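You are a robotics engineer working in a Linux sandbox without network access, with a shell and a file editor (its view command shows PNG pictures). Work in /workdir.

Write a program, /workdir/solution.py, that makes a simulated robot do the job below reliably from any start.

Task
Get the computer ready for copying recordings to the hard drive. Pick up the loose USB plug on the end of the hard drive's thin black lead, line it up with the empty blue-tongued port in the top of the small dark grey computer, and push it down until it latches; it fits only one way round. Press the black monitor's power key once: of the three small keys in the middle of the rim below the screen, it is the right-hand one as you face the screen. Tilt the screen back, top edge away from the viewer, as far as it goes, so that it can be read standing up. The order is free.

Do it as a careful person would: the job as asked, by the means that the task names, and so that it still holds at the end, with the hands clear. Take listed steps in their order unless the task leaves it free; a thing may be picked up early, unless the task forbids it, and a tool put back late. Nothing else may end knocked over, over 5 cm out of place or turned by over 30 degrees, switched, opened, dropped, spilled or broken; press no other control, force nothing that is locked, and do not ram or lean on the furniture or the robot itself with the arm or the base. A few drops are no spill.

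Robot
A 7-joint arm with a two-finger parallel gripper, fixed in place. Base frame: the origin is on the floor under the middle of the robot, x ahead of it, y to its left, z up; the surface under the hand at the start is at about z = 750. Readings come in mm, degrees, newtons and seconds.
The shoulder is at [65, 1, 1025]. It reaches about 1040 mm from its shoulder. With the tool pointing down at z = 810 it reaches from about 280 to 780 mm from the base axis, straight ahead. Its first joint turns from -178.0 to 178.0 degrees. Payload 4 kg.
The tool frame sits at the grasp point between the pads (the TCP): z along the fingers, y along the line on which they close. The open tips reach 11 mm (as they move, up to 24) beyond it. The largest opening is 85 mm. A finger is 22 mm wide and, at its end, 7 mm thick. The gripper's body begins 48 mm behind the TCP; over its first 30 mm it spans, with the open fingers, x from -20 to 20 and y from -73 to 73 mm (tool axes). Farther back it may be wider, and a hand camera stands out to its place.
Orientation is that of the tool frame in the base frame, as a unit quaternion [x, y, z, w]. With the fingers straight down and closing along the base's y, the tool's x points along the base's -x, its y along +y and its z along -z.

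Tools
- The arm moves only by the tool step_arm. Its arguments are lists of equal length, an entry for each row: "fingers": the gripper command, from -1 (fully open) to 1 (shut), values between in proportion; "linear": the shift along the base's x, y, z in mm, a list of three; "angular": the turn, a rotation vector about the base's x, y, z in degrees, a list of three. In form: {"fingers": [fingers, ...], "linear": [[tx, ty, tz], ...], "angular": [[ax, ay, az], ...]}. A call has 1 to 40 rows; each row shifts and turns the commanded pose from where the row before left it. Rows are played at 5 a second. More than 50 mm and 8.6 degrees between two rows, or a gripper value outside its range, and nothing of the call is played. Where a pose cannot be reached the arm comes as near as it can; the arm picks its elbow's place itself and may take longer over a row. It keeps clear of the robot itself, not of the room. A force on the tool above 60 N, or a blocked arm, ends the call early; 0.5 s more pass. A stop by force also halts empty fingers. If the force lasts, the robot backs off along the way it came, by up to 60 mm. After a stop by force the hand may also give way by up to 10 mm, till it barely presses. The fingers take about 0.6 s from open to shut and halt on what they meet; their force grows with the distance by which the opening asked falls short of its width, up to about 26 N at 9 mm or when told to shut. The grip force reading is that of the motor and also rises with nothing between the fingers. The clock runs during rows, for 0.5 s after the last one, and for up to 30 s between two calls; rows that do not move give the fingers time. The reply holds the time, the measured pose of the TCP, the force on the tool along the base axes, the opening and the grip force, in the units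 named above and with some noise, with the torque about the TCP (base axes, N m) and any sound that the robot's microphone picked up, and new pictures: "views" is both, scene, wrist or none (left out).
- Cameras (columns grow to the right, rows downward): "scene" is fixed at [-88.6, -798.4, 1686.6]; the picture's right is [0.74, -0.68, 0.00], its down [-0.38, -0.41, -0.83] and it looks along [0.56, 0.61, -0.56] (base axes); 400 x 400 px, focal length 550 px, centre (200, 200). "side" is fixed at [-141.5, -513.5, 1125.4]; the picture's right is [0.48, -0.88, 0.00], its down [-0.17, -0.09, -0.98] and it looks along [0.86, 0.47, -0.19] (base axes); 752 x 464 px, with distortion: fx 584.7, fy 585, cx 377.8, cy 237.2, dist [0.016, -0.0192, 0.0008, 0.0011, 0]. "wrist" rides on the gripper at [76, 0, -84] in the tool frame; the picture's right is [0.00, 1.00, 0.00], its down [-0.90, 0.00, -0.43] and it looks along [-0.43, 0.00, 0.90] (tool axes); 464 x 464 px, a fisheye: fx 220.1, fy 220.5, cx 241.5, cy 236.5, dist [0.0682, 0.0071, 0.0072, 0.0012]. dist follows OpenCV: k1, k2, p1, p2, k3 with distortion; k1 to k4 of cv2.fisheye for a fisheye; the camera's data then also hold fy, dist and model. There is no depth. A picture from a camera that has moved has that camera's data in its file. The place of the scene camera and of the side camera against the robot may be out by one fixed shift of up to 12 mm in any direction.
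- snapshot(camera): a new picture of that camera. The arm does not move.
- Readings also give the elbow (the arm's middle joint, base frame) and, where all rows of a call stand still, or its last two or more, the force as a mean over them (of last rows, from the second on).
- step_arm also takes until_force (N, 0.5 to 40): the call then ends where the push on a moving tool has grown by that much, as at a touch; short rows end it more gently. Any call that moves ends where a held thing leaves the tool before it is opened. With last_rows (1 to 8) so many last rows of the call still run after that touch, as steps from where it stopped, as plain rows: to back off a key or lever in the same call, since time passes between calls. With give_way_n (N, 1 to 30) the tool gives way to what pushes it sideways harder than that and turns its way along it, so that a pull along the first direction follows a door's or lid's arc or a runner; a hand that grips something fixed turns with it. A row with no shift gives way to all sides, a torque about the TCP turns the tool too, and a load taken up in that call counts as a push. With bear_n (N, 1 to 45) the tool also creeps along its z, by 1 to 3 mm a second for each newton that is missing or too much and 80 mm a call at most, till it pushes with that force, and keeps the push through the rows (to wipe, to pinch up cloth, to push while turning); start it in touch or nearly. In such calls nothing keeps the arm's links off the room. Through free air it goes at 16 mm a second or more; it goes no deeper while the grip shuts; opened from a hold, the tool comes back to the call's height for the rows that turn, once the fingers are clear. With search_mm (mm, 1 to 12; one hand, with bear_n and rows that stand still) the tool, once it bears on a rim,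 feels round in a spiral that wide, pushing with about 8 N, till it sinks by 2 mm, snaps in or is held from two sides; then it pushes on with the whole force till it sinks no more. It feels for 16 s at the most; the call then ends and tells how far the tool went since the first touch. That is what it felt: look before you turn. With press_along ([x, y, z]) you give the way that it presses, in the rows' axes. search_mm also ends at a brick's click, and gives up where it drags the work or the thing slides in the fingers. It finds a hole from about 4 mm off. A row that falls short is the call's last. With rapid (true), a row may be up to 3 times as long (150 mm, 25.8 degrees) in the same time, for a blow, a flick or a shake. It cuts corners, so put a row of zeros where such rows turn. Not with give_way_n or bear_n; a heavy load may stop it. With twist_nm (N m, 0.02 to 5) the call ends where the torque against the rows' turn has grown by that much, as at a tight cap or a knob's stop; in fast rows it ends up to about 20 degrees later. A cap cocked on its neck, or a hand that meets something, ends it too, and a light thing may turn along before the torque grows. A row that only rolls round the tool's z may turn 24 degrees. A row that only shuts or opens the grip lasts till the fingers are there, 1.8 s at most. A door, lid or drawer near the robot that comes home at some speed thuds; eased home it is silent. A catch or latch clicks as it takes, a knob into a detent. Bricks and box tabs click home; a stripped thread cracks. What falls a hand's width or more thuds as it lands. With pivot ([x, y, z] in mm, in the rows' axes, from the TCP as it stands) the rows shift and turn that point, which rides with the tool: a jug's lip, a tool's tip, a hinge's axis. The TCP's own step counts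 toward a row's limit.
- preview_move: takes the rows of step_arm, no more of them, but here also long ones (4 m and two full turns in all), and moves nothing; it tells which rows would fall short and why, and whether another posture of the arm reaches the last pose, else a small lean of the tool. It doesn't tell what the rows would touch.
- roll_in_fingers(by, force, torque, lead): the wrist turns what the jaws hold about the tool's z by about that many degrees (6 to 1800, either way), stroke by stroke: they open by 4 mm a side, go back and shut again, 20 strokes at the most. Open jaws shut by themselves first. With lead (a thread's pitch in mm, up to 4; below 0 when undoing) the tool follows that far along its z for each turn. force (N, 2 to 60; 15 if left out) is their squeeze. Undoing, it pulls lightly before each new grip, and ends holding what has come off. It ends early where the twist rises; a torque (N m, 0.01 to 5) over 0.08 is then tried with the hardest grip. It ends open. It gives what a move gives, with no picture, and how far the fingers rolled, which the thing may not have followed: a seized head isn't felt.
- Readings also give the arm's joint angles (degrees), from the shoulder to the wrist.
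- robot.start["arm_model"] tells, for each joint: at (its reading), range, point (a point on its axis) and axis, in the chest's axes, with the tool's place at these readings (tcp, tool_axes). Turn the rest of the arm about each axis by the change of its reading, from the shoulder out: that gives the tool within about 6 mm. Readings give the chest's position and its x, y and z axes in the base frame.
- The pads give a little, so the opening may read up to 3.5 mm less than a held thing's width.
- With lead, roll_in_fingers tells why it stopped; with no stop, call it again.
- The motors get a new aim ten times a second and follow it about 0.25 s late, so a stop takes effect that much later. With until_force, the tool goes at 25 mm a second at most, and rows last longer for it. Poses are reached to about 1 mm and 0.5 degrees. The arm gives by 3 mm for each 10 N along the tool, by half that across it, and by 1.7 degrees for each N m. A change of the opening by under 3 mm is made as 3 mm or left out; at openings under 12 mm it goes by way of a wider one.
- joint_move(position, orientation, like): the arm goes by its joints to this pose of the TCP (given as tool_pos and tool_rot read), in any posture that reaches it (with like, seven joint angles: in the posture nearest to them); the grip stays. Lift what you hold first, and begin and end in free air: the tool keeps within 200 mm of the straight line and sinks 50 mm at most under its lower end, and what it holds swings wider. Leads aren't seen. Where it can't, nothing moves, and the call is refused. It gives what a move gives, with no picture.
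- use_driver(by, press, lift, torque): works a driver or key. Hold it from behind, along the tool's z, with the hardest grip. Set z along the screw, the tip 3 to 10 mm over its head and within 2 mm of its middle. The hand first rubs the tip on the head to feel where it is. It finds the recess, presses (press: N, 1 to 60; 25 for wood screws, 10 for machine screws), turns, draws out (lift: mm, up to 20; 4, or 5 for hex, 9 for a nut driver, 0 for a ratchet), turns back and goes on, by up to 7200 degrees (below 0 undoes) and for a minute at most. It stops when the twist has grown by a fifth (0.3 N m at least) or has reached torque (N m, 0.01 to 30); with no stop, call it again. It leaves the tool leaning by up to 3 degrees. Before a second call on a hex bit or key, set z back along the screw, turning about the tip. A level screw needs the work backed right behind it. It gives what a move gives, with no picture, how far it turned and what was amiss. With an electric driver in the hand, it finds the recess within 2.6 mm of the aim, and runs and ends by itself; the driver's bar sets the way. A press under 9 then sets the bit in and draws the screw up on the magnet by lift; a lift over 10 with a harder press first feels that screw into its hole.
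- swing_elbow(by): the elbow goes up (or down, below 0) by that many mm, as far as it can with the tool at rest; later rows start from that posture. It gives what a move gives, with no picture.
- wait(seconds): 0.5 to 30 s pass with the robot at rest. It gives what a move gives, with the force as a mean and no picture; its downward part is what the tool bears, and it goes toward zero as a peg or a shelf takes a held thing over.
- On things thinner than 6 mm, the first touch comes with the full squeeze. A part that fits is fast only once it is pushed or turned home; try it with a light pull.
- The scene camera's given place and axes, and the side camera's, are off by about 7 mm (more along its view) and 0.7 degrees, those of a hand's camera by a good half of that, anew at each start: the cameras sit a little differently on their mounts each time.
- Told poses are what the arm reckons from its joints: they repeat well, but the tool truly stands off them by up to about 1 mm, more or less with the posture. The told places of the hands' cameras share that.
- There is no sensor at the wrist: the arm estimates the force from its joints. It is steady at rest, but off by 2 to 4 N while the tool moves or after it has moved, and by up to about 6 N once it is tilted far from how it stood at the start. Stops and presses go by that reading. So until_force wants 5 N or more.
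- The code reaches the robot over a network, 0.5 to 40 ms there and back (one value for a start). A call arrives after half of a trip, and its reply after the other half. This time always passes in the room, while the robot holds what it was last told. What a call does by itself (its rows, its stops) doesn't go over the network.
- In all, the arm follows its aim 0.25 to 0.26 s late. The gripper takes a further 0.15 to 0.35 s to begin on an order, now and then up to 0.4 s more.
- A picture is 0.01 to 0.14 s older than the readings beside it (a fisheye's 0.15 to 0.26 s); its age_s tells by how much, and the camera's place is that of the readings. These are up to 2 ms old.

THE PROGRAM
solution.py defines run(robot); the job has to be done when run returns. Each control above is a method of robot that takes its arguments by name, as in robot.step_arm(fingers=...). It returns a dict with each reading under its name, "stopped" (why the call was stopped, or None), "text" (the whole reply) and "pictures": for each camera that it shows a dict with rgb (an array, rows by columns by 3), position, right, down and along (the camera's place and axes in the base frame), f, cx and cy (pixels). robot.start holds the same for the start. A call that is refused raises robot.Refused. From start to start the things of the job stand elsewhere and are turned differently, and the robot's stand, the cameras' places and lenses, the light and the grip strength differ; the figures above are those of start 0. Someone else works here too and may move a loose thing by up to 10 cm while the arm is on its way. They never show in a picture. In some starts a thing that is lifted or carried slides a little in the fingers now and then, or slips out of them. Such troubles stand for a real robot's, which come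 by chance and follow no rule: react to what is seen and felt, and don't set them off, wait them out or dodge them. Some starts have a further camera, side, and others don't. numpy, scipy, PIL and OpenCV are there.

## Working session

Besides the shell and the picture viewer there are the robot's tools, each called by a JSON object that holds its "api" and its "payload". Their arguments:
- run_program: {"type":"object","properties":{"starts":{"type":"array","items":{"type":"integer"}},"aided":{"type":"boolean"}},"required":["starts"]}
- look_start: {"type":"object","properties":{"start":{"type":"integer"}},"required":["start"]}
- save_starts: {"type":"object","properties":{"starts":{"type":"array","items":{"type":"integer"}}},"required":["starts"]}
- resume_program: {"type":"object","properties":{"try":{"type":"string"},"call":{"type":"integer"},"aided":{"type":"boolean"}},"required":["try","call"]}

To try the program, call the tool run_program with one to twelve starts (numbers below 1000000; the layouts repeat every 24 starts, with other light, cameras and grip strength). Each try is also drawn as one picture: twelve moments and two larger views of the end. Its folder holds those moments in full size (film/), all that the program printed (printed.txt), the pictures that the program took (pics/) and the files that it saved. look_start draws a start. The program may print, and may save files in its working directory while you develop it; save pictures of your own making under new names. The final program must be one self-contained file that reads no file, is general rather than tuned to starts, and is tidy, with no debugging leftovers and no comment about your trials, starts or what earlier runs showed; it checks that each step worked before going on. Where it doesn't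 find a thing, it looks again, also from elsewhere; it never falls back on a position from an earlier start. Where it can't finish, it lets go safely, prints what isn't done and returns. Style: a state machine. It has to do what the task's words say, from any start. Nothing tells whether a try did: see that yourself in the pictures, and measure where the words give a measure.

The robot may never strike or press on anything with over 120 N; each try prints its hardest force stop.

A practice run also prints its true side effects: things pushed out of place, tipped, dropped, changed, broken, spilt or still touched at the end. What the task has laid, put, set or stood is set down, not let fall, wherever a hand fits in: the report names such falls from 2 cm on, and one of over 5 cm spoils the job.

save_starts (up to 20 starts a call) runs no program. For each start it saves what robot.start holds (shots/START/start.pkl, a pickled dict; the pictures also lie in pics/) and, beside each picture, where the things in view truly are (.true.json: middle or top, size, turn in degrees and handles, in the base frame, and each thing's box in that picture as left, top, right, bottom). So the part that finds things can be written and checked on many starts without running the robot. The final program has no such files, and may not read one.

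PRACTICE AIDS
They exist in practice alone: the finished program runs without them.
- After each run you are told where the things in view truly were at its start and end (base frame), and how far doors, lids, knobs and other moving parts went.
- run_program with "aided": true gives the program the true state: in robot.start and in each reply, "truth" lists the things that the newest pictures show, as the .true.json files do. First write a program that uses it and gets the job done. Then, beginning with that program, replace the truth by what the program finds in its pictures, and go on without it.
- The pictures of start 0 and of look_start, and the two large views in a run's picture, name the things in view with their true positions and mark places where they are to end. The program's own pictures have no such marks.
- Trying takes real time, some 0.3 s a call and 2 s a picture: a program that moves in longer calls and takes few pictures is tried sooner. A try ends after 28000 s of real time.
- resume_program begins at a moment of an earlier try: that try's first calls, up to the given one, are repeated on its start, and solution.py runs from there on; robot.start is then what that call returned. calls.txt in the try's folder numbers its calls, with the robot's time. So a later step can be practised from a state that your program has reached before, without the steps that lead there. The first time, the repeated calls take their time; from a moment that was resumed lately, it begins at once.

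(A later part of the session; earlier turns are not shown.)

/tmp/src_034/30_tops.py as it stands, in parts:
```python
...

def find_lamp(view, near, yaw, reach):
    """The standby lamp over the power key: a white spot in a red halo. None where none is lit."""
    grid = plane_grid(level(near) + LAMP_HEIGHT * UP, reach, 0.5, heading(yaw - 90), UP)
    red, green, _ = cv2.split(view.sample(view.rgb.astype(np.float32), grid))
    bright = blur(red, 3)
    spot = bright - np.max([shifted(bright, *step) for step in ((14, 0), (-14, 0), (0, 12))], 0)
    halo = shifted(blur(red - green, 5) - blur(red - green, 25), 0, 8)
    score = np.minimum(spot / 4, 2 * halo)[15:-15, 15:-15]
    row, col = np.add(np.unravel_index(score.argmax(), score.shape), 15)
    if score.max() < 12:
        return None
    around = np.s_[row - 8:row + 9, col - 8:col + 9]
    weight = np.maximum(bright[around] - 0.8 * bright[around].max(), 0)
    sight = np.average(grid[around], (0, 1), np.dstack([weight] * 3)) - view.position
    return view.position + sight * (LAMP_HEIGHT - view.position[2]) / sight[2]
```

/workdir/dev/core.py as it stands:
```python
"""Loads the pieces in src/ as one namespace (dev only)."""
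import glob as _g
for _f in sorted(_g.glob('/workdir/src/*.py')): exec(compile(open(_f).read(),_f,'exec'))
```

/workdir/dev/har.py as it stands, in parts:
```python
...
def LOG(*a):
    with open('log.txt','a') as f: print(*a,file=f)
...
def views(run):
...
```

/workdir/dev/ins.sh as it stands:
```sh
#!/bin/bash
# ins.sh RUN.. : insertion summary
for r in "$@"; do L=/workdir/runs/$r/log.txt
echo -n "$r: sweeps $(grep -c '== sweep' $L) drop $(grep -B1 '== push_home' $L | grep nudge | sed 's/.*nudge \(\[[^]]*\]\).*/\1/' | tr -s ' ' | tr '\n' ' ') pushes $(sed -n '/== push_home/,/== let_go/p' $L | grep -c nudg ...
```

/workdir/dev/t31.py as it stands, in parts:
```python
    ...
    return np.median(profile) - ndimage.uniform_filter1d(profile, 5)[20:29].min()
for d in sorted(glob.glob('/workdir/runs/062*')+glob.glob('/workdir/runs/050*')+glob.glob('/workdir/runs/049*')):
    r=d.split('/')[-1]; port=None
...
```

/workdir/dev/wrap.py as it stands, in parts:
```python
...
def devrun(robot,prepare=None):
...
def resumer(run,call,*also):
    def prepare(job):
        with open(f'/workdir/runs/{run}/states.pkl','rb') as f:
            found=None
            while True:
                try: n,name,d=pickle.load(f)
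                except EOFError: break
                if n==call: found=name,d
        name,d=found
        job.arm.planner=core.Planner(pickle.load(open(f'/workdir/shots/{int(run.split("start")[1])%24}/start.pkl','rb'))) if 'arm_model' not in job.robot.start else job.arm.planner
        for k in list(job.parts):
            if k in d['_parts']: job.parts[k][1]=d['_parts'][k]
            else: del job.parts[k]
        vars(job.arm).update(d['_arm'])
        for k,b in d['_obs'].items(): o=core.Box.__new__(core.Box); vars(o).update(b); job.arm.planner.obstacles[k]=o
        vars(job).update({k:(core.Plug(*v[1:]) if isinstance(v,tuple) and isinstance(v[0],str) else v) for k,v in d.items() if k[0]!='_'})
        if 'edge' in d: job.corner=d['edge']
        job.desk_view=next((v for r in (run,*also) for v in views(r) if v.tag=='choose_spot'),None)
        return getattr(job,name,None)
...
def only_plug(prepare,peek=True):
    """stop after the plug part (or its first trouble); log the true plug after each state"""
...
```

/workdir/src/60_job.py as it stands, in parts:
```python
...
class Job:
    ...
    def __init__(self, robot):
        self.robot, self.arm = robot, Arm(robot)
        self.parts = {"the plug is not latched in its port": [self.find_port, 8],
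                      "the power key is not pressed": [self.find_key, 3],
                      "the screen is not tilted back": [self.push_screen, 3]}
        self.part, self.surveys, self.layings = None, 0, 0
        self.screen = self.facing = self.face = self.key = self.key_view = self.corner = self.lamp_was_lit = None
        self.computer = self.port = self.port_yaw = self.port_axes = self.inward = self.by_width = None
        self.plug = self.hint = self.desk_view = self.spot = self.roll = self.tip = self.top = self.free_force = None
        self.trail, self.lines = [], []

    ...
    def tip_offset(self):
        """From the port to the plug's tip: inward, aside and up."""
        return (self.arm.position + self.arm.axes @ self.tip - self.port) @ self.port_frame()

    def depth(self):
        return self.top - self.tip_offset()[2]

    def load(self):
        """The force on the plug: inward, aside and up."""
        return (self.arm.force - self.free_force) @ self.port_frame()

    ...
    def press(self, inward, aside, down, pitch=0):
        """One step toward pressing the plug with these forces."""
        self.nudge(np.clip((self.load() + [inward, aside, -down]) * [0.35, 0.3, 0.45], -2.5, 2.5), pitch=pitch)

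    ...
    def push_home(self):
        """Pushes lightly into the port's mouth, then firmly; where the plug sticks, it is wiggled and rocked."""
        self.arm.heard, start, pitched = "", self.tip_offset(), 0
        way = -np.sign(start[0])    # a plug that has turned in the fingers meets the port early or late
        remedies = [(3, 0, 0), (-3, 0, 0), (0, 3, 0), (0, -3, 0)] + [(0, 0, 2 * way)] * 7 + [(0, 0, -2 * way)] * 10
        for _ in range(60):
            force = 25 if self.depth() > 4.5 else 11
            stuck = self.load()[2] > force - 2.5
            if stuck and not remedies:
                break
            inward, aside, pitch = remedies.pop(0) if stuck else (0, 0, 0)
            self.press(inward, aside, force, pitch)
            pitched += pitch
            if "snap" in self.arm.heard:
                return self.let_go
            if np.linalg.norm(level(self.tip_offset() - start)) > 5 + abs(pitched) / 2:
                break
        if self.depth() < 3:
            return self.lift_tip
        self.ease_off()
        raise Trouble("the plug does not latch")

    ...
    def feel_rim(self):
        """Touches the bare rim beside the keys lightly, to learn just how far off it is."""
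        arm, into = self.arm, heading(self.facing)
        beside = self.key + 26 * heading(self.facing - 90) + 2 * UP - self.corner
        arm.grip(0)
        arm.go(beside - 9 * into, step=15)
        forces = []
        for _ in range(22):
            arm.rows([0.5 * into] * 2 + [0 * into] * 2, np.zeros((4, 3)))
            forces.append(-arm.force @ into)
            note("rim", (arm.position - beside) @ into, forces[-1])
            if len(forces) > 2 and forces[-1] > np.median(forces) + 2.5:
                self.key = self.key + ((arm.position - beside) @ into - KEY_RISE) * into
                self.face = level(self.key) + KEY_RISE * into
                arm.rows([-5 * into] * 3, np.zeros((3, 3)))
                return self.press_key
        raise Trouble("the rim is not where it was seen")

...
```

{"api": "resume_program", "payload": {"try": "060_start210", "call": 77, "aided": true}}

```text
start 210: the program ran to its end; ended at 233 s after 48 calls; force stops 0; side effects: usb plug is still touched; drive lead is still touched; picture: runs/067_start210/film.png
truly, at the start (base frame, mm): hard drive plug middle [442.0, 41.0, 757.0], turned 33.0 degrees; small computer middle [810.0, 333.0, 815.0], turned -92.0 degrees; monitor screen middle [636.0, -134.0, 962.0], turned to 0.0 degrees (shut -15.0, open 4.0); tuner display middle [516.0, -95.0, 800.0], turned to -0.0 degrees (shut -150.0, open 150.0); mahogany ukulele g string tuning peg middle [445.0, -149.0, 776.0], turned to -0.0 degrees (shut 0.0, open 360.0); nail clipper lever middle [437.0, -193.0, 768.0], turned to -0.0 degrees (shut 0.0, open 28.0); mahogany ukulele c string tuning peg middle [460.0, -118.0, 768.0], turned to -0.0 degrees (shut 0.0, open 360.0); mahogany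 ukulele a string tuning peg middle [521.0, -186.0, 776.0], turned to -0.0 degrees (shut 0.0, open 360.0); clip tuner middle [513.0, -104.0, 774.0], turned -26.0 degrees; nail clipper middle [436.0, -187.0, 756.0], turned -80.0 degrees; mahogany ukulele e string tuning peg middle [536.0, -155.0, 767.0], turned to -0.0 degrees (shut 0.0, open 360.0); mahogany ukulele g string middle [366.0, -366.0, 818.0], slid to 0.0 (shut 0.0, open 3.0); mahogany ukulele c string middle [376.0, -371.0, 818.0], slid to 0.0 (shut 0.0, open 3.0); pliers handle middle [433.0, -78.0, 758.0], turned to -0.0 degrees (shut 0.0, open 62.0); mahogany ukulele e string middle [386.0, -376.0, 818.0], slid to 0.0 (shut 0.0, open 3.0); opened string packet middle [366.0, -214.0, 755.0], turned -52.0 degrees
truly, at the end (base frame, mm): hard drive plug middle [746.0, 360.0, 897.0], turned -92.0 degrees; small computer middle [810.0, 333.0, 815.0], turned -92.0 degrees; monitor screen middle [636.0, -134.0, 962.0], turned to 0.0 degrees (shut -15.0, open 4.0); computer power button middle [739.0, 293.0, 881.0], slid to -0.0 (shut 0.0, open 2.0); hard drive lead middle [688.0, 329.0, 824.0]; video plug middle [868.0, 260.0, 895.0], turned -92.0 degrees; ukulele capo middle [733.0, 492.0, 755.0], turned -90.0 degrees; external hard drive middle [703.0, 200.0, 758.0], turned -116.0 degrees; spruce ukulele c string tuning peg middle [633.0, 539.0, 766.0], turned to -0.0 degrees (shut 0.0, open 360.0); spruce ukulele g string tuning peg middle [632.0, 573.0, 774.0], turned to -0.0 degrees (shut 0.0, open 360.0); monitor video lead middle [764.0, 91.0, 785.0]; wax tin lid middle [785.0, 635.0, 768.0], turned -90.0 degrees; wax tin middle [785.0, 635.0, 760.0], turned -90.0 degrees; computer cord middle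 [970.0, 199.0, 778.0]; stubby screwdriver middle [925.0, 570.0, 766.0], turned -65.0 degrees; monitor cord middle [759.0, 41.0, 763.0]
truly, parts that move: monitor screen turns from -15 (shut) to 4 (open) degrees: 0 at the start, 0 to 0 on the way, 0 at the end; tuner display turns from -150 (shut) to 150 (open) degrees: -0 at the start, -0 to -0 on the way, -0 at the end; mahogany ukulele g string tuning peg turns from 0 (shut) to 360 (open) degrees: -0 at the start, -0 to -0 on the way, -0 at the end; nail clipper lever turns from 0 (shut) to 28 (open) degrees: -0 at the start, -0 to -0 on the way, -0 at the end; mahogany ukulele c string tuning peg turns from 0 (shut) to 360 (open) degrees: -0 at the start, -0 to -0 on the way, -0 at the end; mahogany ukulele a string tuning peg turns from 0 (shut) to 360 (open) degrees: -0 at the start, -0 to -0 on the way, -0 at the end; mahogany ukulele e string tuning peg turns from 0 (shut) to 360 (open) degrees: -0 at the start, -0 to -0 on the way, -0 at the end; mahogany ukulele g string slides from 0 (shut) to 3 (open) mm: 0 at the start, 0 to 0 on the way, 0 at the end
push_home the plug does not latch
END ['the plug is not latched in its port', 'the power key is not pressed', 'the screen is not tilted back']
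```

```bash
cd /workdir && grep "==\|nudge" runs/067_start210/log.txt | sed 's/  # nudge//' | tr -s ' ' | tr '\n' ';' | cut -c1-3500; echo; grep -v "#\|==" runs/067_start210/log.txt | tail -8 | cut -c1-130
```

```text
== touch_top call 0; [10.1 0.2 -0.2] [ 0.8 -0.3 3.4] ; [10. 0.2 -0.2] [-0.6 -0.9 6.6] ;== sweep call 3; [ 9.9 0.1 -0.3] [2.3 0.5 5.4] ; [ 8.8 -0. -0.2] [2.4 0.4 5. ] ; [ 7.6 -0. -0.5] [0.9 1. 4.2] ; [ 5.1 -0.2 -2.5] [0.7 1.2 0.5] ;== push_home call 7; [ 5.1 -0.1 -2.5] [-0.7 -0. 3.5] ; [ 5.1 -0.1 -2.6] [-1.5 -0.4 5.7] ; [ 5. -0.1 -3.1] [-0.8 0.3 9.1] ; [ 5. -0.1 -3.1] [-2.3 -0.9 9.5] ; [ 5. -0.1 -3.3] [ 1. -0.9 9.1] ; [ 5. -0.1 -3.3] [ 0.7 -1. 10. ] ; [ 4.9 -0.1 -3.4] [-0.6 -0.9 10.5] ; [ 5. 0.1 -3.2] [-0. 2. 11.2] -2.0; [ 5.1 0.2 -3.7] [ 2.3 -0.4 10.8] -2.0; [ 5.3 0.2 -3.7] [-0.1 -1. 11.6] -2.0; [ 5.1 0. -4.2] [-1.1 -1.2 11.6] -2.0; [ 5.3 0.1 -4.4] [ 3.2 -0.4 12.3] -2.0; [ 5.4 0.2 -4.3] [ 0.8 0.6 11.4] -2.0; [ 5.3 0. -2.3] [-2.2 0.8 10.9] -2.0; [ 5.2 0.2 -3.2] [-0. 0.2 11.8] 2.0; [ 5.2 -0. -4. ] [ 0.9 0.1 10. ] 2.0; [ 5. -0.1 -4.9] [0.8 0.2 7.9] 2.0; [ 5. -0. -4.9] [-3.1 -2.7 10.6] ; [ 4.9 -0. -5.2] [-0.4 -0.4 12.9] ; [ 5.1 0.3 -5.1] [-1.5 -0.8 16. ] ; [ 5.1 0.3 -5.1] [-2.2 -1.2 18.3] ; [ 5.1 0.3 -5.2] [ 0.6 -0.2 19.8] ; [ 5.2 0.3 -5.1] [-2. -0.6 23.3] ; [ 4.9 0.4 -5.5] [-1.3 -0.5 21.6] 2.0; [ 4.9 0.4 -5.5] [-1.3 -1.2 23.6] ; [ 4.7 0.2 -5.9] [ 0.2 0.8 23.3] 2.0; [ 4.2 0.2 -6.4] [-2.9 -0.8 24. ] 2.0; [ 3.2 0.3 -7.2] [-2.7 -0.4 24.9] 2.0; [ 2.4 0.2 -7.6] [ 0.1 0.1 23.5] 2.0; [ 1.7 0.2 -8.2] [-2.3 -2.4 23.4] 2.0; [ 1. 0.1 -8.5] [-2.3 0.7 25. ] 2.0; [ 1. 0.1 -8.5] [-0. 1. 22.4] ; [ 0.8 0.1 -8.6] [ 1.3 1.7 19. ] ; [ 0.6 0.1 -8.6] [ 0.5 0.8 17.2] ; [ 0.4 0.1 -8.6] [ 1.9 1.4 14.4] ; [ 0.1 0. -8.6] [-0.6 0.5 12.9] ; [ 0.1 -0. -8.6] [ 1.4 0.7 10.7] ; [-0.1 -0. -8.6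] [-0.4 -0. 8.4] ; [-0.2 -0. -8.5] [0.4 0.5 6.3] ; [-0.4 0. -8.5] [1.1 0.8 4.5] ; [-1. -0. -8.4] [2.3 1.6 1.5] ;== stop call 48;

43 step_ 227.4 [723.6, 361.3, 902.9] F [0.5, 1.7, 15.7] o 14.7 35.9 q [47, 64, 1, 91, -52, -68, 19]   
44 step_ 228.6 [723.6, 361.3, 902.9] F [2.5, 1.9, 13.5] o 14.7 35.8 q [47, 64, 1, 91, -52, -68, 19]   
45 step_ 229.7 [723.6, 361.4, 903.0] F [0.7, 1.2, 11.2] o 14.7 35.2 q [47, 64, 1, 91, -52, -68, 19]   
46 step_ 230.8 [723.6, 361.4, 903.1] F [1.5, 1.7, 9.1] o 14.7 35.7 q [47, 63, 1, 91, -52, -67, 19]   
47 step_ 232.0 [723.5, 361.5, 903.2] F [2.2, 2.0, 7.3] o 14.7 36.0 q [47, 63, 1, 91, -53, -67, 20]   
48 step_ 233.1 [723.2, 361.5, 903.4] F [3.4, 2.8, 4.3] o 14.7 36.0 q [47, 63, 1, 91, -53, -67, 20]   
!! push_home the plug does not latch
END ['the plug is not latched in its port', 'the power key is not pressed', 'the screen is not tilted back']
```

```bash
cd /workdir && dev/ins.sh $(cd runs; ls -d 04[0239]* 050*) 2>/dev/null | cut -c1-125; for d in runs/050* runs/062* runs/049*; do echo -n "$(basename $d) "; sed -n '/== bring_plug/,/== touch_top/p' $d/log.txt | grep "in tool" | sed 's/.*\] \[/[/' | tr '\n' ' '; echo; done
```

```text
040_start0: sweeps 1 drop [ 0.9 -0.2 -5.3]  pushes 8 last [ 1.2 -0.2 -10.7] [ -3.2 -3.4 -18.4] [ 0.3 0.5 13. ]  L 0.3  port 0
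040_start10: sweeps 1 drop [-3.5 -0.3 -5.7]  pushes 8 last [ -4.1 -0.3 -12. ] [ -5.5 1.8 -20.5] [-0.3 0.2 13.9]  L 0.31  port
040_start12: sweeps 1 drop [-2.2 -0.2 -6.1]  pushes 6 last [ -2. -0. -12.6] [ -4.1 0.1 -12.2] [ 0.3 -0.4 13.4]  L 0.32  port 
040_start3: sweeps 1 drop [-1.2 0.6 -5.3]  pushes 6 last [ -1.6 0.4 -11.3] [ -3.3 -1.5 -12.9] [-0.4 1.2 14.2]  L 0.27  port 0
042_start10: sweeps 0 drop  pushes 0 last  L  port  heard: click'  
043_start1: sweeps 1 drop [-2.8 -0.2 -5.7]  pushes 8 last [ -2.4 -0.1 -12.1] [ -5.8 0.3 -18.4] [ 2.1 0.1 13.6]  L -0.07 0.32 
043_start17: sweeps 1 drop [-2.7 0.3 -6. ]  pushes 7 last [ -2.3 1.2 -12.3] [ -4.8 2.8 -15.6] [ 1.2 1.5 14.2]  L 0.29  port 0
043_start18: sweeps 1 drop [-1. 0.1 -5.6]  pushes 6 last [ -1.2 -0.2 -11.2] [ -2.9 -1.7 -12.6] [-0.6 -0.4 15.1]  L 0.33  port
043_start20: sweeps 0 drop  pushes 0 last  L 0.04 -1.07 0.02 -1.23 0.04 0.03 -1.21 0.03 -1.03 0.03 0.03 -0.05 0.03  port 0.97
043_start22: sweeps 1 drop [-2.6 0.2 -4.8]  pushes 6 last [ -3.1 -0.1 -11.1] [ -3.1 -0. -12.8] [ 1.4 0.7 14.4]  L -0.1 -0.01 
043_start23: sweeps 1 drop [-3.7 -0.2 -3.8]  pushes 7 last [ -3.6 -0.7 -10.4] [ -3.2 -1.2 -14.6] [-0. -0.4 15.7]  L 0.29  por
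043_start5: sweeps 5 drop [ 9.2 2.4 -5.5]  pushes 44 last  L 0.33 -0.09 -0.01 -0.01 -0.04 -0.16 -0.07 -0.67 -0.01 -0.09 -0.0 
043_start9: sweeps 1 drop [-3.4 -0.5 -6. ]  pushes 7 last [ -3.5 -0.8 -12.4] [ -3.8 -1.3 -15.3] [-0.2 -0.9 14.9]  L 0.32  por
049_start28: sweeps 1 drop [-1. 0. -2.3]  pushes 11 last [ -0.5 0.1 -11.7] [ 0.5 -0.9 14.3]  L 0.18  port 0.82 heard: click' 
049_start39: sweeps 1 drop [ 0.1 -0.2 -3.1]  pushes 9 last [ 0.3 -0. -12.8] [ 0.1 0.2 13.8]  L 0.19  port 0.74 heard: click' 
050_start30: sweeps 1 drop [ 0.4 -0.2 -1.4]  pushes 11 last [ 0.8 -0.9 -13. ] [-1. -0.2 15.6]  L 0.15  port 0.78 heard: click
050_start31: sweeps 1 drop [ 1.4 0.4 -2.8]  pushes 11 last [ 2.2 0.1 -12.2] [ 0.1 -0.3 15.8]  L 0.19  port 0.74 heard: click'
050_start32: sweeps 1 drop [-1.3 0.2 -1.2]  pushes 12 last [ -0.3 -0.1 -10.5] [-0.3 0.4 16.9]  L 0.23  port 0.82 heard: click
050_start35: sweeps 1 drop [-0.8 -0.5 -2.3]  pushes 12 last [ 0.2 -0.4 -11.7] [ 0.4 -0.7 17.6]  L 0.37 0.2  port 0.76 heard: 
050_start37: sweeps 1 drop [ 0.4 0. -1.1]  pushes 12 last [ 0.9 0.2 -10.1] [-1. -0.1 15.6]  L 0.19  port 0.75 heard: click'  
050_start38: sweeps 1 drop [-0.6 -0.1 -3.4]  pushes 11 last [ -0.2 0.3 -12.4] [-1. -0. 17.]  L 0.19  port 0.8 heard: click'  
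050_start40: sweeps 1 drop [ 1.8 0.4 -2. ]  pushes 10 last [ 1.7 0.8 -11.2] [-0.2 0.1 16.3]  L 0.31 0.19  port 0.74 heard: cl
050_start43: sweeps 1 drop [-1.1 -0.9 -2.1]  pushes 11 last [ -0.7 -0.5 -11.7] [-0.3 -0.8 13.1]  L 0.2  port 0.74 heard: clic
050_start44: sweeps 0 drop  pushes 0 last  L 0.4 0.2 0.03 0.04 -0.04 0.05 0.01 0.04 0.04 0.02 0.03 -0.06 0.05  port 0.72 hear
050_start45: sweeps 1 drop [ 2.8 0.2 -2.6]  pushes 19 last [ 3.1 -0. -12.3] [-0.2 0.2 23.3] -2.0 L 0.4 0.19  port 0.74 heard:
050_start46: sweeps 1 drop [-0.5 -0. -1.8]  pushes 8 last [ -0.1 1. -11.3] [ 0.8 -0.3 14.1]  L 0.17  port 0.74 heard: click' 
050_start53: sweeps 1 drop [ 0.3 0.1 -4.1]  pushes 11 last [ 1.1 0.1 -13.1] [-0.5 -0.5 16.2]  L 0.19  port 0.75 heard: click'
050_start30 [991.0, 1039.0] in tool [-1.1 -1.  22.1] 
050_start31 [990.0, 1038.0] in tool [-1.6  0.  21.8] 
050_start32 [987.0, 1036.0] in tool [-2.9  0.4 23.6] 
050_start35 [988.0, 1037.0] in tool [-2.6  0.8 21.6] 
050_start37 [988.0, 1036.0] in tool [-3.8  0.4 22.6] 
050_start38 [990.0, 1038.0] in tool [-2.5  0.7 21.5] 
050_start40 [993.0, 1029.0] in tool [-7.3  2.3 20.8] 
050_start43 [990.0, 1038.0] in tool [-2.3  0.7 22.6] 
050_start44 [990.0, 1039.0] in tool [-2.  -0.  22.9] 
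050_start45 [992.0, 1029.0] in tool [-6.5  0.8 20.7] 
050_start46 [991.0, 1030.0] in tool [-6.6  0.2 20. ] 
050_start53 [989.0, 1038.0] in tool [-1.  -0.7 21.6] 
062_start210 [993.0, 1031.0] in tool [-7.   0.9 19.3] 
062_start212 [990.0, 1039.0] in tool [-1.5  0.2 22.6] 
062_start221 [989.0, 1038.0] in tool [-2.2 -0.2 23.4] 
049_start28 [988.0, 1037.0] in tool [-2.  -0.1 24.2] 
049_start39 [992.0, 1031.0] in tool [-6.5 -0.2 20.1] 
```

```bash
cd /workdir && cat > solution.py <<'EOF'
import sys; sys.path.insert(0,'/workdir/dev')
from wrap import *
def truth(job):
    r=job.robot.snapshot(camera='wrist'); t={x['name']:x for x in r['truth']}.get('hard drive plug'); LOG('  # TRUE',t and (t['centre'],t['tilt']))
old=core.Job.push_home
def push_home(self):
    truth(self)
    for _ in range(3): self.press(0,0,8)
    for i in range(16):
        if self.tip_offset()[0]<0.5: break
        self.press(-min(3+i,12),0,8)
        if i%3==2: truth(self)
    truth(self)
    return old(self)
core.Job.push_home=push_home
def run(robot): devrun(robot,only_plug(resumer('062_start210',76)))
EOF
cat > dev/nd.sh <<'EOF'
#!/bin/bash
grep "==\|nudge\|TRUE\|!!\|plug_stands" /workdir/runs/$1/log.txt | sed 's/  # nudge//' | tr -s ' ' | sed 's/\[ /[/g' | tr '\n' ';' | cut -c1-${2:-3000}; echo
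EOF
chmod +x dev/nd.sh
```

```text
(no output)
```

{"api": "resume_program", "payload": {"try": "060_start210", "call": 77, "aided": true}}

```text
start 210: the program ran to its end; ended at 234 s after 52 calls; force stops 0; side effects: none; picture: runs/068_start210/film.png
truly, at the start (base frame, mm): hard drive plug middle [442.0, 41.0, 757.0], turned 33.0 degrees; small computer middle [810.0, 333.0, 815.0], turned -92.0 degrees; monitor screen middle [636.0, -134.0, 962.0], turned to 0.0 degrees (shut -15.0, open 4.0); tuner display middle [516.0, -95.0, 800.0], turned to -0.0 degrees (shut -150.0, open 150.0); mahogany ukulele g string tuning peg middle [445.0, -149.0, 776.0], turned to -0.0 degrees (shut 0.0, open 360.0); nail clipper lever middle [437.0, -193.0, 768.0], turned to -0.0 degrees (shut 0.0, open 28.0); mahogany ukulele c string tuning peg middle [460.0, -118.0, 768.0], turned to -0.0 degrees (shut 0.0, open 360.0); mahogany ukulele a string tuning peg middle [521.0, -186.0, 776.0], turned to -0.0 degrees (shut 0.0, open 360.0); clip tuner middle [513.0, -104.0, 774.0], turned -26.0 degrees; nail clipper middle [436.0, -187.0, 756.0], turned -80.0 degrees; mahogany ukulele e string tuning peg middle [536.0, -155.0, 767.0], turned to -0.0 degrees (shut 0.0, open 360.0); mahogany ukulele g string middle [366.0, -366.0, 818.0], slid to 0.0 (shut 0.0, open 3.0); mahogany ukulele c string middle [376.0, -371.0, 818.0], slid to 0.0 (shut 0.0, open 3.0); pliers handle middle [433.0, -78.0, 758.0], turned to -0.0 degrees (shut 0.0, open 62.0); mahogany ukulele e string middle [386.0, -376.0, 818.0], slid to 0.0 (shut 0.0, open 3.0); opened string packet middle [366.0, -214.0, 755.0], turned -52.0 degrees
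truly, at the end (base frame, mm): hard drive plug middle [740.0, 359.0, 892.0], turned -91.0 degrees; small computer middle [810.0, 333.0, 815.0], turned -92.0 degrees; monitor screen middle [636.0, -134.0, 962.0], turned to 0.0 degrees (shut -15.0, open 4.0); computer power button middle [739.0, 293.0, 881.0], slid to -0.0 (shut 0.0, open 2.0); hard drive lead middle [677.0, 328.0, 819.0]; capo lever middle [739.0, 465.0, 755.0], turned to 0.0 degrees (shut 0.0, open -24.0); video plug middle [868.0, 260.0, 895.0], turned -92.0 degrees; ukulele capo middle [733.0, 492.0, 755.0], turned -90.0 degrees; external hard drive middle [703.0, 200.0, 758.0], turned -116.0 degrees; monitor video lead middle [764.0, 91.0, 785.0]; wax tin lid middle [785.0, 635.0, 768.0], turned -90.0 degrees; wax tin middle [785.0, 635.0, 760.0], turned -90.0 degrees; stubby screwdriver middle [925.0, 570.0, 766.0], turned -65.0 degrees; monitor cord middle [759.0, 41.0, 763.0]; computer cord middle [970.0, 199.0, 778.0]; computer plug middle [1018.0, 140.0, 880.0], turned -90.0 degrees
truly, parts that move: monitor screen turns from -15 (shut) to 4 (open) degrees: 0 at the start, 0 to 0 on the way, 0 at the end; tuner display turns from -150 (shut) to 150 (open) degrees: -0 at the start, -0 to -0 on the way, -0 at the end; mahogany ukulele g string tuning peg turns from 0 (shut) to 360 (open) degrees: -0 at the start, -0 to -0 on the way, -0 at the end; nail clipper lever turns from 0 (shut) to 28 (open) degrees: -0 at the start, -0 to -0 on the way, -0 at the end; mahogany ukulele c string tuning peg turns from 0 (shut) to 360 (open) degrees: -0 at the start, -0 to -0 on the way, -0 at the end; mahogany ukulele a string tuning peg turns from 0 (shut) to 360 (open) degrees: -0 at the start, -0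 to -0 on the way, -0 at the end; mahogany ukulele e string tuning peg turns from 0 (shut) to 360 (open) degrees: -0 at the start, -0 to -0 on the way, -0 at the end; mahogany ukulele g string slides from 0 (shut) to 3 (open) mm: 0 at the start, 0 to 0 on the way, 0 at the end
END ['the plug is not latched in its port', 'the power key is not pressed', 'the screen is not tilted back']
```

```bash
cd /workdir && dev/nd.sh 068_start210
```

```text
== touch_top call 0; [10.1 0.2 -0.2] [0.8 -0.3 3.4] ; [10. 0.2 -0.2] [-0.6 -0.9 6.6] ;== sweep call 3; [9.9 0.1 -0.3] [2.3 0.5 5.4] ; [8.8 -0. -0.2] [2.4 0.4 5. ] ; [7.6 -0. -0.5] [0.9 1. 4.2] ; [5.1 -0.2 -2.5] [0.7 1.2 0.5] ;== push_home call 7; # TRUE ([749.0, 360.0, 900.0], 21); [5.1 -0.1 -2.5] [-0.6 -0.1 3.4] ; [5.1 -0.1 -2.6] [-1.5 -0.4 5.6] ; [5.1 0. -2.8] [-0.2 0.9 6.6] ; [5.1 -0.1 -2.9] [0.8 0.7 7.2] ; [5.1 -0.1 -3. ] [2.4 0.7 6.9] ; [5.1 -0. -3.1] [3.9 0.7 6.5] ; # TRUE ([749.0, 360.0, 899.0], 20); [4.4 0. -3.5] [7. 2.4 7.2] ; [4.4 0.1 -3.5] [6.6 1.5 7.7] ; [4.3 0. -3.5] [6.6 1.5 7.8] ; # TRUE ([748.0, 360.0, 899.0], 19); [3.7 0.1 -4. ] [8.6 0.5 7.4] ; [3.2 0.1 -4.2] [8.8 -0. 7.5] ; [2.3 0.4 -4.4] [9.7 -0.9 8.2] ; # TRUE ([746.0, 360.0, 898.0], 15); [2.2 0.4 -4.5] [9.6 -0.8 8.3] ; [0.3 0.3 -5.8] [9.2 -0.1 5.2] ; # TRUE ([745.0, 360.0, 897.0], 11); [0.2 0.3 -5.7] [2.8 -1.8 9.5] ; [0.1 0.4 -5.8] [0.4 -2. 11.8] ; [0.1 0.5 -6. ] [-0.5 -2.3 13.8] ; [0.2 0.5 -6.2] [0.4 -1.4 15.2] ; [0.2 0.6 -6.5] [-1.8 -1.5 17.6] ; [0.1 0.5 -6.6] [-2.5 -1.8 19.6] ; [0.1 0.6 -7.4] [-0.5 -0.8 21.3] ; [0.1 0.7 -7.8] [0.1 1. 22.2] ; [0.1 0.4 -7.8] [-1.6 -0.4 22.8] ; [0.1 0.5 -7.9] [-3.6 -0.6 24.3] ; [-1.2 0.7 -12.2] [-0.6 0.1 22.7] ;== let_go call 37; [-1.3 0.7 -12.2] [2.7 1.2 19.7] ; [-1.3 0.7 -12.2] [0.2 0.2 18.4] ; [-1.4 0.7 -12.3] [1.2 0.7 15.2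] ; [-1.4 0.7 -12.2] [1.9 1.1 13. ] ; [-1.5 0.7 -12.2] [2.8 1.4 10.7] ; [-1.4 0.6 -12.2] [0.9 0.7 8. ] ; [-1.5 0.6 -12.3] [0. -0.4 6.1] ; [-1.5 0.6 -12.3] [0.7 -0.1 4. ] ; [-1.7 0.5 -12.2] [2.2 -0.1 1. ] ; # plug_stands 0.76;== done call 52;
```

```bash
cd /workdir && python3 - <<'EOF'
p='/workdir/src/60_job.py'; s=open(p).read()
old=s[s.index('    def push_home(self):'):s.index('        for _ in range(60):\n            force = 25')]
new='''    def straighten(self, way):
        """A plug that has turned in the fingers meets the port early or late and sticks in its mouth.
        Moving the hand on till it is over the port turns the plug back."""
        for _ in range(4):
            self.press(0, 0, 11)
        if abs(self.tip_offset()[0]) > 3 and self.depth() < 4.5:
            for force in np.minimum(np.arange(4, 20), 12):
                if way * self.tip_offset()[0] > -0.5 or self.depth() < 2:
                    break
                self.press(way * force, 0, 8)

    def push_home(self):
        """Pushes lightly into the port's mouth, then firmly; where the plug sticks, it is wiggled and rocked."""
        self.arm.heard, way = "", -np.sign(self.tip_offset()[0])
        self.straighten(way)
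        start, pitched = self.tip_offset(), 0
        remedies = [(3, 0, 0), (-3, 0, 0), (0, 3, 0), (0, -3, 0)] + [(0, 0, 2 * way)] * 5 + [(0, 0, -2 * way)] * 10
'''
open(p,'w').write(s.replace(old,new))
EOF
cat > dev/t32.py <<'EOF'
import sys,glob,pickle,inspect; sys.path.insert(0,'/workdir/dev')
from har import *
import core
src=open('/workdir/src/30_tops.py').read(); src=src[src.index('def find_lamp'):]
src=src[:src.index('    if score.max() < 12')]+'    return score.max()\n'
exec(src,vars(core))
for d in sorted(glob.glob('/workdir/runs/062*')+glob.glob('/workdir/runs/050*')+glob.glob('/workdir/runs/049*')):
    r=d.split('/')[-1]
    with open(d+'/states.pkl','rb') as f:
        while True:
            try: n,name,s=pickle.load(f)
            except EOFError: break
    V=[v for v in views(r) if v.tag in('find_key','press_key')][2:]
    print(r[9:],[round(float(core.find_lamp(v,s['key'],s['facing'],30))) for v in V],end='; ')
EOF
python3 dev/t32.py
cat > solution.py <<'EOF'
import sys; sys.path.insert(0,'/workdir/dev')
from wrap import *
def run(robot): devrun(robot,only_plug(resumer('062_start210',76)))
EOF
```

```text
28 [33, 3]; 39 [35, 4]; 30 [37, 3]; 31 [36, 2]; 32 [38, 3]; 35 [31, 4]; 37 [36, 3]; 38 [35, 4]; 40 [30, 3]; 43 [27, 2]; 44 [36, 33, 0, 14, 35, 3]; 45 [34, 3]; 46 [35, 3]; 53 [34, 4]; 210 [35, 6]; 212 [36, 2]; 221 [30, 3]; 
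```

{"api": "resume_program", "payload": {"try": "060_start210", "call": 77, "aided": true}}

```text
start 210: the program ran to its end; ended at 233 s after 46 calls; force stops 0; side effects: none; picture: runs/069_start210/film.png
truly, at the start (base frame, mm): hard drive plug middle [442.0, 41.0, 757.0], turned 33.0 degrees; small computer middle [810.0, 333.0, 815.0], turned -92.0 degrees; monitor screen middle [636.0, -134.0, 962.0], turned to 0.0 degrees (shut -15.0, open 4.0); tuner display middle [516.0, -95.0, 800.0], turned to -0.0 degrees (shut -150.0, open 150.0); mahogany ukulele g string tuning peg middle [445.0, -149.0, 776.0], turned to -0.0 degrees (shut 0.0, open 360.0); nail clipper lever middle [437.0, -193.0, 768.0], turned to -0.0 degrees (shut 0.0, open 28.0); mahogany ukulele c string tuning peg middle [460.0, -118.0, 768.0], turned to -0.0 degrees (shut 0.0, open 360.0); mahogany ukulele a string tuning peg middle [521.0, -186.0, 776.0], turned to -0.0 degrees (shut 0.0, open 360.0); clip tuner middle [513.0, -104.0, 774.0], turned -26.0 degrees; nail clipper middle [436.0, -187.0, 756.0], turned -80.0 degrees; mahogany ukulele e string tuning peg middle [536.0, -155.0, 767.0], turned to -0.0 degrees (shut 0.0, open 360.0); mahogany ukulele g string middle [366.0, -366.0, 818.0], slid to 0.0 (shut 0.0, open 3.0); mahogany ukulele c string middle [376.0, -371.0, 818.0], slid to 0.0 (shut 0.0, open 3.0); pliers handle middle [433.0, -78.0, 758.0], turned to -0.0 degrees (shut 0.0, open 62.0); mahogany ukulele e string middle [386.0, -376.0, 818.0], slid to 0.0 (shut 0.0, open 3.0); opened string packet middle [366.0, -214.0, 755.0], turned -52.0 degrees
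truly, at the end (base frame, mm): hard drive plug middle [740.0, 359.0, 892.0], turned -91.0 degrees; small computer middle [810.0, 333.0, 815.0], turned -92.0 degrees; monitor screen middle [636.0, -134.0, 962.0], turned to 0.0 degrees (shut -15.0, open 4.0); computer power button middle [739.0, 293.0, 881.0], slid to -0.0 (shut 0.0, open 2.0); hard drive lead middle [678.0, 328.0, 819.0]; capo lever middle [739.0, 465.0, 755.0], turned to 0.0 degrees (shut 0.0, open -24.0); video plug middle [868.0, 260.0, 895.0], turned -92.0 degrees; ukulele capo middle [733.0, 492.0, 755.0], turned -90.0 degrees; external hard drive middle [703.0, 200.0, 758.0], turned -116.0 degrees; monitor video lead middle [764.0, 91.0, 785.0]; wax tin lid middle [785.0, 635.0, 768.0], turned -90.0 degrees; wax tin middle [785.0, 635.0, 760.0], turned -90.0 degrees; monitor cord middle [759.0, 41.0, 763.0]; stubby screwdriver middle [925.0, 570.0, 766.0], turned -65.0 degrees; computer cord middle [970.0, 199.0, 778.0]; computer plug middle [1018.0, 140.0, 880.0], turned -90.0 degrees
truly, parts that move: monitor screen turns from -15 (shut) to 4 (open) degrees: 0 at the start, 0 to 0 on the way, 0 at the end; tuner display turns from -150 (shut) to 150 (open) degrees: -0 at the start, -0 to -0 on the way, -0 at the end; mahogany ukulele g string tuning peg turns from 0 (shut) to 360 (open) degrees: -0 at the start, -0 to -0 on the way, -0 at the end; nail clipper lever turns from 0 (shut) to 28 (open) degrees: -0 at the start, -0 to -0 on the way, -0 at the end; mahogany ukulele c string tuning peg turns from 0 (shut) to 360 (open) degrees: -0 at the start, -0 to -0 on the way, -0 at the end; mahogany ukulele a string tuning peg turns from 0 (shut) to 360 (open) degrees: -0 at the start, -0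 to -0 on the way, -0 at the end; mahogany ukulele e string tuning peg turns from 0 (shut) to 360 (open) degrees: -0 at the start, -0 to -0 on the way, -0 at the end; mahogany ukulele g string slides from 0 (shut) to 3 (open) mm: 0 at the start, 0 to 0 on the way, 0 at the end
END ['the plug is not latched in its port', 'the power key is not pressed', 'the screen is not tilted back']
```

```bash
cd /workdir && dev/nd.sh 069_start210 1500
```

```text
== touch_top call 0; [9.9 0.1 -0.2] [-0.4 -0.1 1.1] ; [9.7 0.2 -0.2] [-1.9 -0.7 4.5] ;== sweep call 3; [9.7 0.1 -0.3] [1.2 0.5 3.6] ; [8.7 -0. -0.2] [3. 0.7 4.2] ; [7.3 -0. -0.5] [3.3 -1. 3.3] ; [5.2 -0.2 -2.7] [3.4 1. 2.4] ;== push_home call 7; [5.2 -0.2 -2.7] [0.4 0. 5.3] ; [5.1 -0.2 -2.7] [-0.5 -0.4 7.5] ; [5.4 -0.1 -2.8] [-0.9 -0.5 9.3] ; [5.4 -0. -2.8] [-0.3 -0.9 10.1] ; [5.4 0. -3. ] [3.7 0.8 8.2] ; [5.3 0. -3. ] [3.6 0.7 8.3] ; [5.4 0.1 -3.1] [5.1 0.7 7.9] ; [5.4 0.1 -3.2] [6.7 0.6 7.5] ; [5.4 0.1 -3.2] [6.6 0.5 7.6] ; [4.8 0. -3.4] [9.4 0.6 7.3] ; [4.8 -0.1 -3.4] [8.9 -0.4 7.7] ; [4. -0.1 -4.3] [9.2 0.1 8.2] ; [3.9 0. -4.3] [9.5 0.3 7.9] ; [2.8 -0.1 -4.3] [8.9 1. 7.3] ; [1.4 0.1 -4.4] [8.4 0.6 6.8] ; [0.1 -0.3 -5.9] [7.2 0.3 5.7] ; [0.1 -0.3 -5.9] [2.8 -0.9 8.9] ; [0.2 -0.2 -5.9] [-1.5 -2.6 11.7] ; [0. -0.2 -6.1] [-2. -1.1 13.5] ; [-0. 0. -6.6] [0.5 -0.9 15.4] ; [-0.1 0.1 -6.9] [-1.8 -1.1 18. ] ; [-0.2 0.3 -7. ] [-2.4 -1.4 20. ] ; [-0.2 0.4 -7.6] [-0.3 -0.2 21.3] ; [-0.2 0.4 -7.9] [-0.8 -0.4 22.6] ; [-0.2 0.4 -7.9] [-2.7 -0.4 23.9] ; [-1.5 0.3 -12.2] [0.8 0.3 20.8] ;== let_go call 33; [-1.6 0.4 -12.3] [0.8 0.2 18. ] ; [-1.6 0.3 -12.2] [1.5 0.5 16. ] ; [-1.6 0.4 -12.2] [2.7 1. 12.8] ; [-1.7 0.3 -12.3] [0.2 0.1 11.3] ; [-1.7 0.3 -12.3] [1. 0.4 9. ] ; [-1.7 0.3 -12.2] [2.3 1. 5.6] ; [-1.8 0.3 -12.2] [1.4 0. 3.7] ; [-1.8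 0.4 -12.3] [1. 0.6 1.2] ; # plug_stands 0.75;== done call 46;
```

```bash
cd /workdir && sed -i 's/if score.max() < 12:/if score.max() < 15:/' src/30_tops.py && sed -n 214,275p runs/060_start210/calls.txt | awk '{printf "%s:%s:%s ", $1,$2,substr($4,1,1)}'
```

```text
214:386.1:s 215:388.0:s 216:388.8:s 217:391.3:s 218:392.0:s 219:395.4:s 220:396.5:s 221:399.6:j 222:402.5:j 223:404.2:s 224:405.3:s 225:410.3:s 226:411.4:s 227:412.6:s 228:413.7:s 229:414.9:s 230:416.0:s 231:417.1:s 232:418.2:s 233:419.4:s 234:420.5:s 235:421.6:s 236:422.8:s 237:423.9:s 238:425.1:s 239:426.2:s 240:427.3:s 241:428.4:s 242:429.6:s 243:430.7:s 244:431.8:s 245:433.0:s 246:434.1:s 247:435.2:s 248:436.4:s 249:437.5:s 250:438.6:s 251:439.8:s 252:440.9:s 253:442.0:s 254:443.2:s 255:444.3:s 256:445.4:s 257:446.6:s 258:447.7:s 259:448.8:s 260:450.0:s 261:451.1:s 262:452.2:s 263:453.4:s 264:454.5:s 265:456.6:s 266:458.2:s 267:459.1:s 268:461.6:s 269:462.8:s 270:466.2:j 271:469.5:j 272:470.7:s 273:473.0:j 274:474.1:s 275:477.6:j 
```

{"api": "resume_program", "payload": {"try": "060_start210", "call": 223, "aided": true}}

```text
start 210: the program ran to its end; ended at 493 s after 68 calls; force stops 0; side effects: none; picture: runs/070_start210/film.png
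truly, at the start (base frame, mm): hard drive plug middle [442.0, 41.0, 757.0], turned 33.0 degrees; small computer middle [810.0, 333.0, 815.0], turned -92.0 degrees; monitor screen middle [636.0, -134.0, 962.0], turned to 0.0 degrees (shut -15.0, open 4.0); tuner display middle [516.0, -95.0, 800.0], turned to -0.0 degrees (shut -150.0, open 150.0); mahogany ukulele g string tuning peg middle [445.0, -149.0, 776.0], turned to -0.0 degrees (shut 0.0, open 360.0); nail clipper lever middle [437.0, -193.0, 768.0], turned to -0.0 degrees (shut 0.0, open 28.0); mahogany ukulele c string tuning peg middle [460.0, -118.0, 768.0], turned to -0.0 degrees (shut 0.0, open 360.0); mahogany ukulele a string tuning peg middle [521.0, -186.0, 776.0], turned to -0.0 degrees (shut 0.0, open 360.0); clip tuner middle [513.0, -104.0, 774.0], turned -26.0 degrees; nail clipper middle [436.0, -187.0, 756.0], turned -80.0 degrees; mahogany ukulele e string tuning peg middle [536.0, -155.0, 767.0], turned to -0.0 degrees (shut 0.0, open 360.0); mahogany ukulele g string middle [366.0, -366.0, 818.0], slid to 0.0 (shut 0.0, open 3.0); mahogany ukulele c string middle [376.0, -371.0, 818.0], slid to 0.0 (shut 0.0, open 3.0); pliers handle middle [433.0, -78.0, 758.0], turned to -0.0 degrees (shut 0.0, open 62.0); mahogany ukulele e string middle [386.0, -376.0, 818.0], slid to 0.0 (shut 0.0, open 3.0); opened string packet middle [366.0, -214.0, 755.0], turned -52.0 degrees
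truly, at the end (base frame, mm): hard drive plug middle [740.0, 361.0, 891.0], turned -91.0 degrees; small computer middle [810.0, 333.0, 815.0], turned -92.0 degrees; monitor screen middle [636.0, -134.0, 962.0], turned to 0.0 degrees (shut -15.0, open 4.0); computer power button middle [739.0, 293.0, 881.0], slid to -0.0 (shut 0.0, open 2.0); hard drive lead middle [689.0, 329.0, 826.0]; capo lever middle [739.0, 465.0, 755.0], turned to 0.0 degrees (shut 0.0, open -24.0); video plug middle [868.0, 260.0, 895.0], turned -92.0 degrees; ukulele capo middle [733.0, 492.0, 755.0], turned -90.0 degrees; external hard drive middle [704.0, 201.0, 758.0], turned -117.0 degrees; spruce ukulele c string tuning peg middle [633.0, 539.0, 766.0], turned to -0.0 degrees (shut 0.0, open 360.0); monitor video lead middle [764.0, 91.0, 785.0]; wax tin lid middle [785.0, 635.0, 768.0], turned -90.0 degrees; wax tin middle [785.0, 635.0, 760.0], turned -90.0 degrees; stubby screwdriver middle [925.0, 570.0, 766.0], turned -65.0 degrees; monitor cord middle [759.0, 41.0, 763.0]; computer cord middle [970.0, 199.0, 778.0]
truly, parts that move: monitor screen turns from -15 (shut) to 4 (open) degrees: 0 at the start, 0 to 0 on the way, 0 at the end; tuner display turns from -150 (shut) to 150 (open) degrees: -0 at the start, -0 to -0 on the way, -0 at the end; mahogany ukulele g string tuning peg turns from 0 (shut) to 360 (open) degrees: -0 at the start, -0 to -0 on the way, -0 at the end; nail clipper lever turns from 0 (shut) to 28 (open) degrees: -0 at the start, -0 to -0 on the way, -0 at the end; mahogany ukulele c string tuning peg turns from 0 (shut) to 360 (open) degrees: -0 at the start, -0 to -0 on the way, -0 at the end; mahogany ukulele a string tuning peg turns from 0 (shut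) to 360 (open) degrees: -0 at the start, -0 to -0 on the way, -0 at the end; mahogany ukulele e string tuning peg turns from 0 (shut) to 360 (open) degrees: -0 at the start, -0 to -0 on the way, -0 at the end; mahogany ukulele g string slides from 0 (shut) to 3 (open) mm: 0 at the start, 0 to 0 on the way, 0 at the end
END ['the plug is not latched in its port', 'the power key is not pressed', 'the screen is not tilted back']
```

```bash
cd /workdir && dev/nd.sh 070_start210 2500
```

```text
== touch_top call 0; [10.8 -0.7 2.4] [0.7 0.5 0.7] ; [10.5 -0.3 0.9] [1.1 1.7 -1. ] ;== sweep call 3; [8.7 -0. 0.9] [0.9 0.7 -0.3] ; [7.3 0.1 1.1] [2.5 0.5 1.2] ; [6. -0.7 0.8] [2.2 0.7 -0.5] ; [5.1 0.4 0.9] [2.3 0.7 -1.3] ; [3.6 -0.2 1.1] [0.1 0.9 -0.5] ; [1.1 -0. 0.7] [1.6 0.6 -0.8] ; [-0.3 -0.1 0.8] [0.9 0.2 -0.2] ; [-1.6 -0.2 0.7] [0.7 1.9 0.5] ; [-3.6 -0.3 1. ] [2.4 1.3 -0.9] ; [-4.5 0.4 1. ] [2.5 0. 0.5] ; [-6.1 -0. 1. ] [2.2 -0.8 -0.3] ; [-7.8 0.1 1.1] [1.1 -1. -1.6] ; [-9.6 -0.2 1. ] [-0. 0.4 -0.2] ; [-10.9 -0.4 1. ] [0.5 1. 0.2] ; [-12.3 -0.3 1. ] [0.9 1.5 -0.6] ; [-13.3 -0. 1. ] [0.8 -0.1 -0.1] ;== lift_tip call 19; [-13.3 -0. 1. ] [0.7 -0.2 -0.1] ; [-13.2 0.3 11.1] [2.7 0. -1.6] ;== touch_top call 21; [13.1 1.2 0.9] [0.5 1.4 2.6] ; [13.1 1.2 0.8] [-0.7 0.9 5.7] ;== sweep call 24; [12.9 1.1 0.9] [1.9 1.7 4.6] ; [12. 0.8 0.8] [3.3 2.4 4. ] ; [10.4 0.9 0.8] [2.1 0.7 4.8] ; [9.3 0.5 0.8] [3.3 1.8 3.3] ; [7.2 0.6 1. ] [3.6 1.9 1.4] ; [6.6 0.5 1. ] [3.3 0.1 2.2] ; [4.8 0.9 0.8] [3.6 0.3 4.5] ; [2.6 0.8 0.7] [2. 1.4 2.3] ; [2.1 1. 0.6] [2.7 0.7 3.3] ; [-0.1 0.8 0.1] [1.7 1.1 3.1] ; [-1.6 1. -1.5] [3.7 -0.5 1.2] ;== push_home call 35; [-1.5 1. -2. ] [0.3 -1.7 4.5] ; [-1.3 1.1 -2.8] [0.2 -1.2 4.6] ; [-1.4 1.1 -4.9] [0.2 0.3 4.9] ; [-1.4 1.1 -5.1] [-1.1 -0.2 7.1] ; [-1.2 1.1 -5.2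] [-2. -0.5 9.2] ; [-1.2 0.8 -5.3] [-2.8 -1. 11.1] ; [-1.2 0.8 -5.3] [-0.5 -0.4 12.4] ; [-1.1 0.7 -5.4] [-1.6 -1. 15.6] ; [-1.1 0.8 -5.6] [-0.7 0.2 17.4] ; [-0.9 0.9 -5.7] [0. -0.1 19.4] ; [-0.8 0.9 -5.8] [-0.6 -0.6 21.6] ; [-0.8 0.9 -5.9] [-1.1 -0.9 23.7] ; [-0.7 1. -6. ] [-2.5 -0.6 24. ] ; [-1. 1. -6.2] [0.6 0.6 23.2] ; [-0.9 1. -6.3] [0.1 -1.1 24.5] ; [-0.9 1. -6.4] [0.3 0.3 24.4] ; [-0.9 1.1 -6.9] [0.3 0.2 25. ] 2.0; [-1. 0.9 -11.6] [4.2 1.1 20.1] 2.0;== let_go call 53; [-1.1 0.9 -11.6] [1.7 -0.2 18.1] ; [-1. 0.9 -11.5] [2.3 0.1 16.1] ; [-1. 0.8 -11.5] [0.1 -0.5 14. ] ; [-1.1 0.9 -11.6] [2.7 1.1 11.7] ; [-0.9 1. -11.5] [1.8 0.3 10.1] ; [-1. 1. -11.6] [1.7 0.9 7.3] ; [-1. 1. -11.5] [0.9 -0.1 5.3] ; [-1. 1. -11.6] [1.6 0. 3.1] ; [-1.1 0.9 -11.4] [0.2 2.4 -3.6] ; # plug_stands 0.8;== done call 68;
```

```bash
cd /workdir && for d in runs/049* runs/050* runs/062*; do echo -n "$(basename $d | cut -c10-): "; sed -n '/== touch_top/,/== push_home/p' $d/log.txt | grep nudge | head -5 | tr -d '[]' | awk '{printf "z%s f%s/%s | ", $5,$8,$6}'; echo; done
```

```text
28: z0.6 f2.8/-0.7 | z0.6 f5./-1.8 | z0.5 f5./0.4 | z0.4 f3.7/1. | z0.4 f3.6/2.3 | 
39: z-0.7 f1.3/-0.1 | z-0.7 f2.6/-0.6 | z-0.7 f2.4/1.1 | z-0.6 f1.3/3.4 | z-0.7 f1./2.5 | 
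30: z-1.4 f1.7/-0.2 | z-1.4 f4.5/-1.4 | z-1.4 f4./1.4 | z-1.3 f4.5/-0.4 | z-1.3 f3.9/1.8 | 
31: z-0.2 f3.2/1.1 | z-0.3 f6.5/-1.1 | z-0.3 f5.7/1.8 | z-0.1 f5.1/1.6 | z-0.3 f5.2/2.6 | 
32: z1.5 f0.9/1.3 | z1.5 f3.2/-0.3 | z1.5 f2.7/2.5 | z1.6 f2.8/3.1 | z1.6 f2.7/4.6 | 
35: z0.5 f1.3/1.1 | z0.6 f3.9/0. | z0.4 f2.7/3.3 | z0.5 f3.8/4.1 | z0.4 f2.7/3. | 
37: z2. f1.3/0.2 | z1.9 f3.9/-1.3 | z1.9 f3.4/1.5 | z2.1 f3./2.1 | z2. f3.9/0.5 | 
38: z-0.2 f2.5/-1.1 | z-0.3 f5.8/-2.5 | z-0.4 f5.1/1.2 | z-0.4 f5.9/1.4 | z-0.3 f5.9/0.8 | 
40: z0.6 f1.6/1.6 | z0.6 f4.5/0.3 | z0.6 f4.4/2.6 | z0.6 f3.8/3.2 | z0.9 f3.6/3.7 | 
43: z0.4 f0.9/0.5 | z0.5 f2.7/-0.2 | z0.4 f2.9/2. | z0.8 f3./1.7 | z0.6 f2.6/2.3 | 
44: z-0.9 f3.7/0.8 | 
45: z0.2 f0.8/1.6 | z0.2 f3.6/0.2 | z0.1 f3.2/3.2 | z-0.1 f4.1/2.4 | z-0.1 f3.5/3.8 | 
46: z0.7 f2./2.8 | z0.7 f5.7/1.1 | z0.7 f4.3/3.9 | z0.9 f5.8/5.3 | z0.7 f4.8/5.1 | 
53: z-0.8 f2./0.5 | z-0.9 f4.6/-0.6 | z-0.8 f3.8/2.7 | z-1. f4./2.7 | z-0.9 f4.3/2.5 | 
210: z0.3 f0.9/-0.1 | z0.2 f4.2/-1.3 | z0.2 f3./0.8 | z0. f1.7/2.4 | z0.3 f2.4/3.3 | 
212: z-0.5 f0.5/0.1 | z-0.6 f2.1/-0.3 | z-0.7 f2.8/0.8 | z-0.7 f2.5/2.1 | z-0.5 f1.9/0.9 | 
221: z0.3 f2.5/0. | z0.4 f5.3/-1.4 | z0.4 f4.7/0.7 | z0.4 f3.9/0.8 | z0.2 f4.4/2. | 
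```

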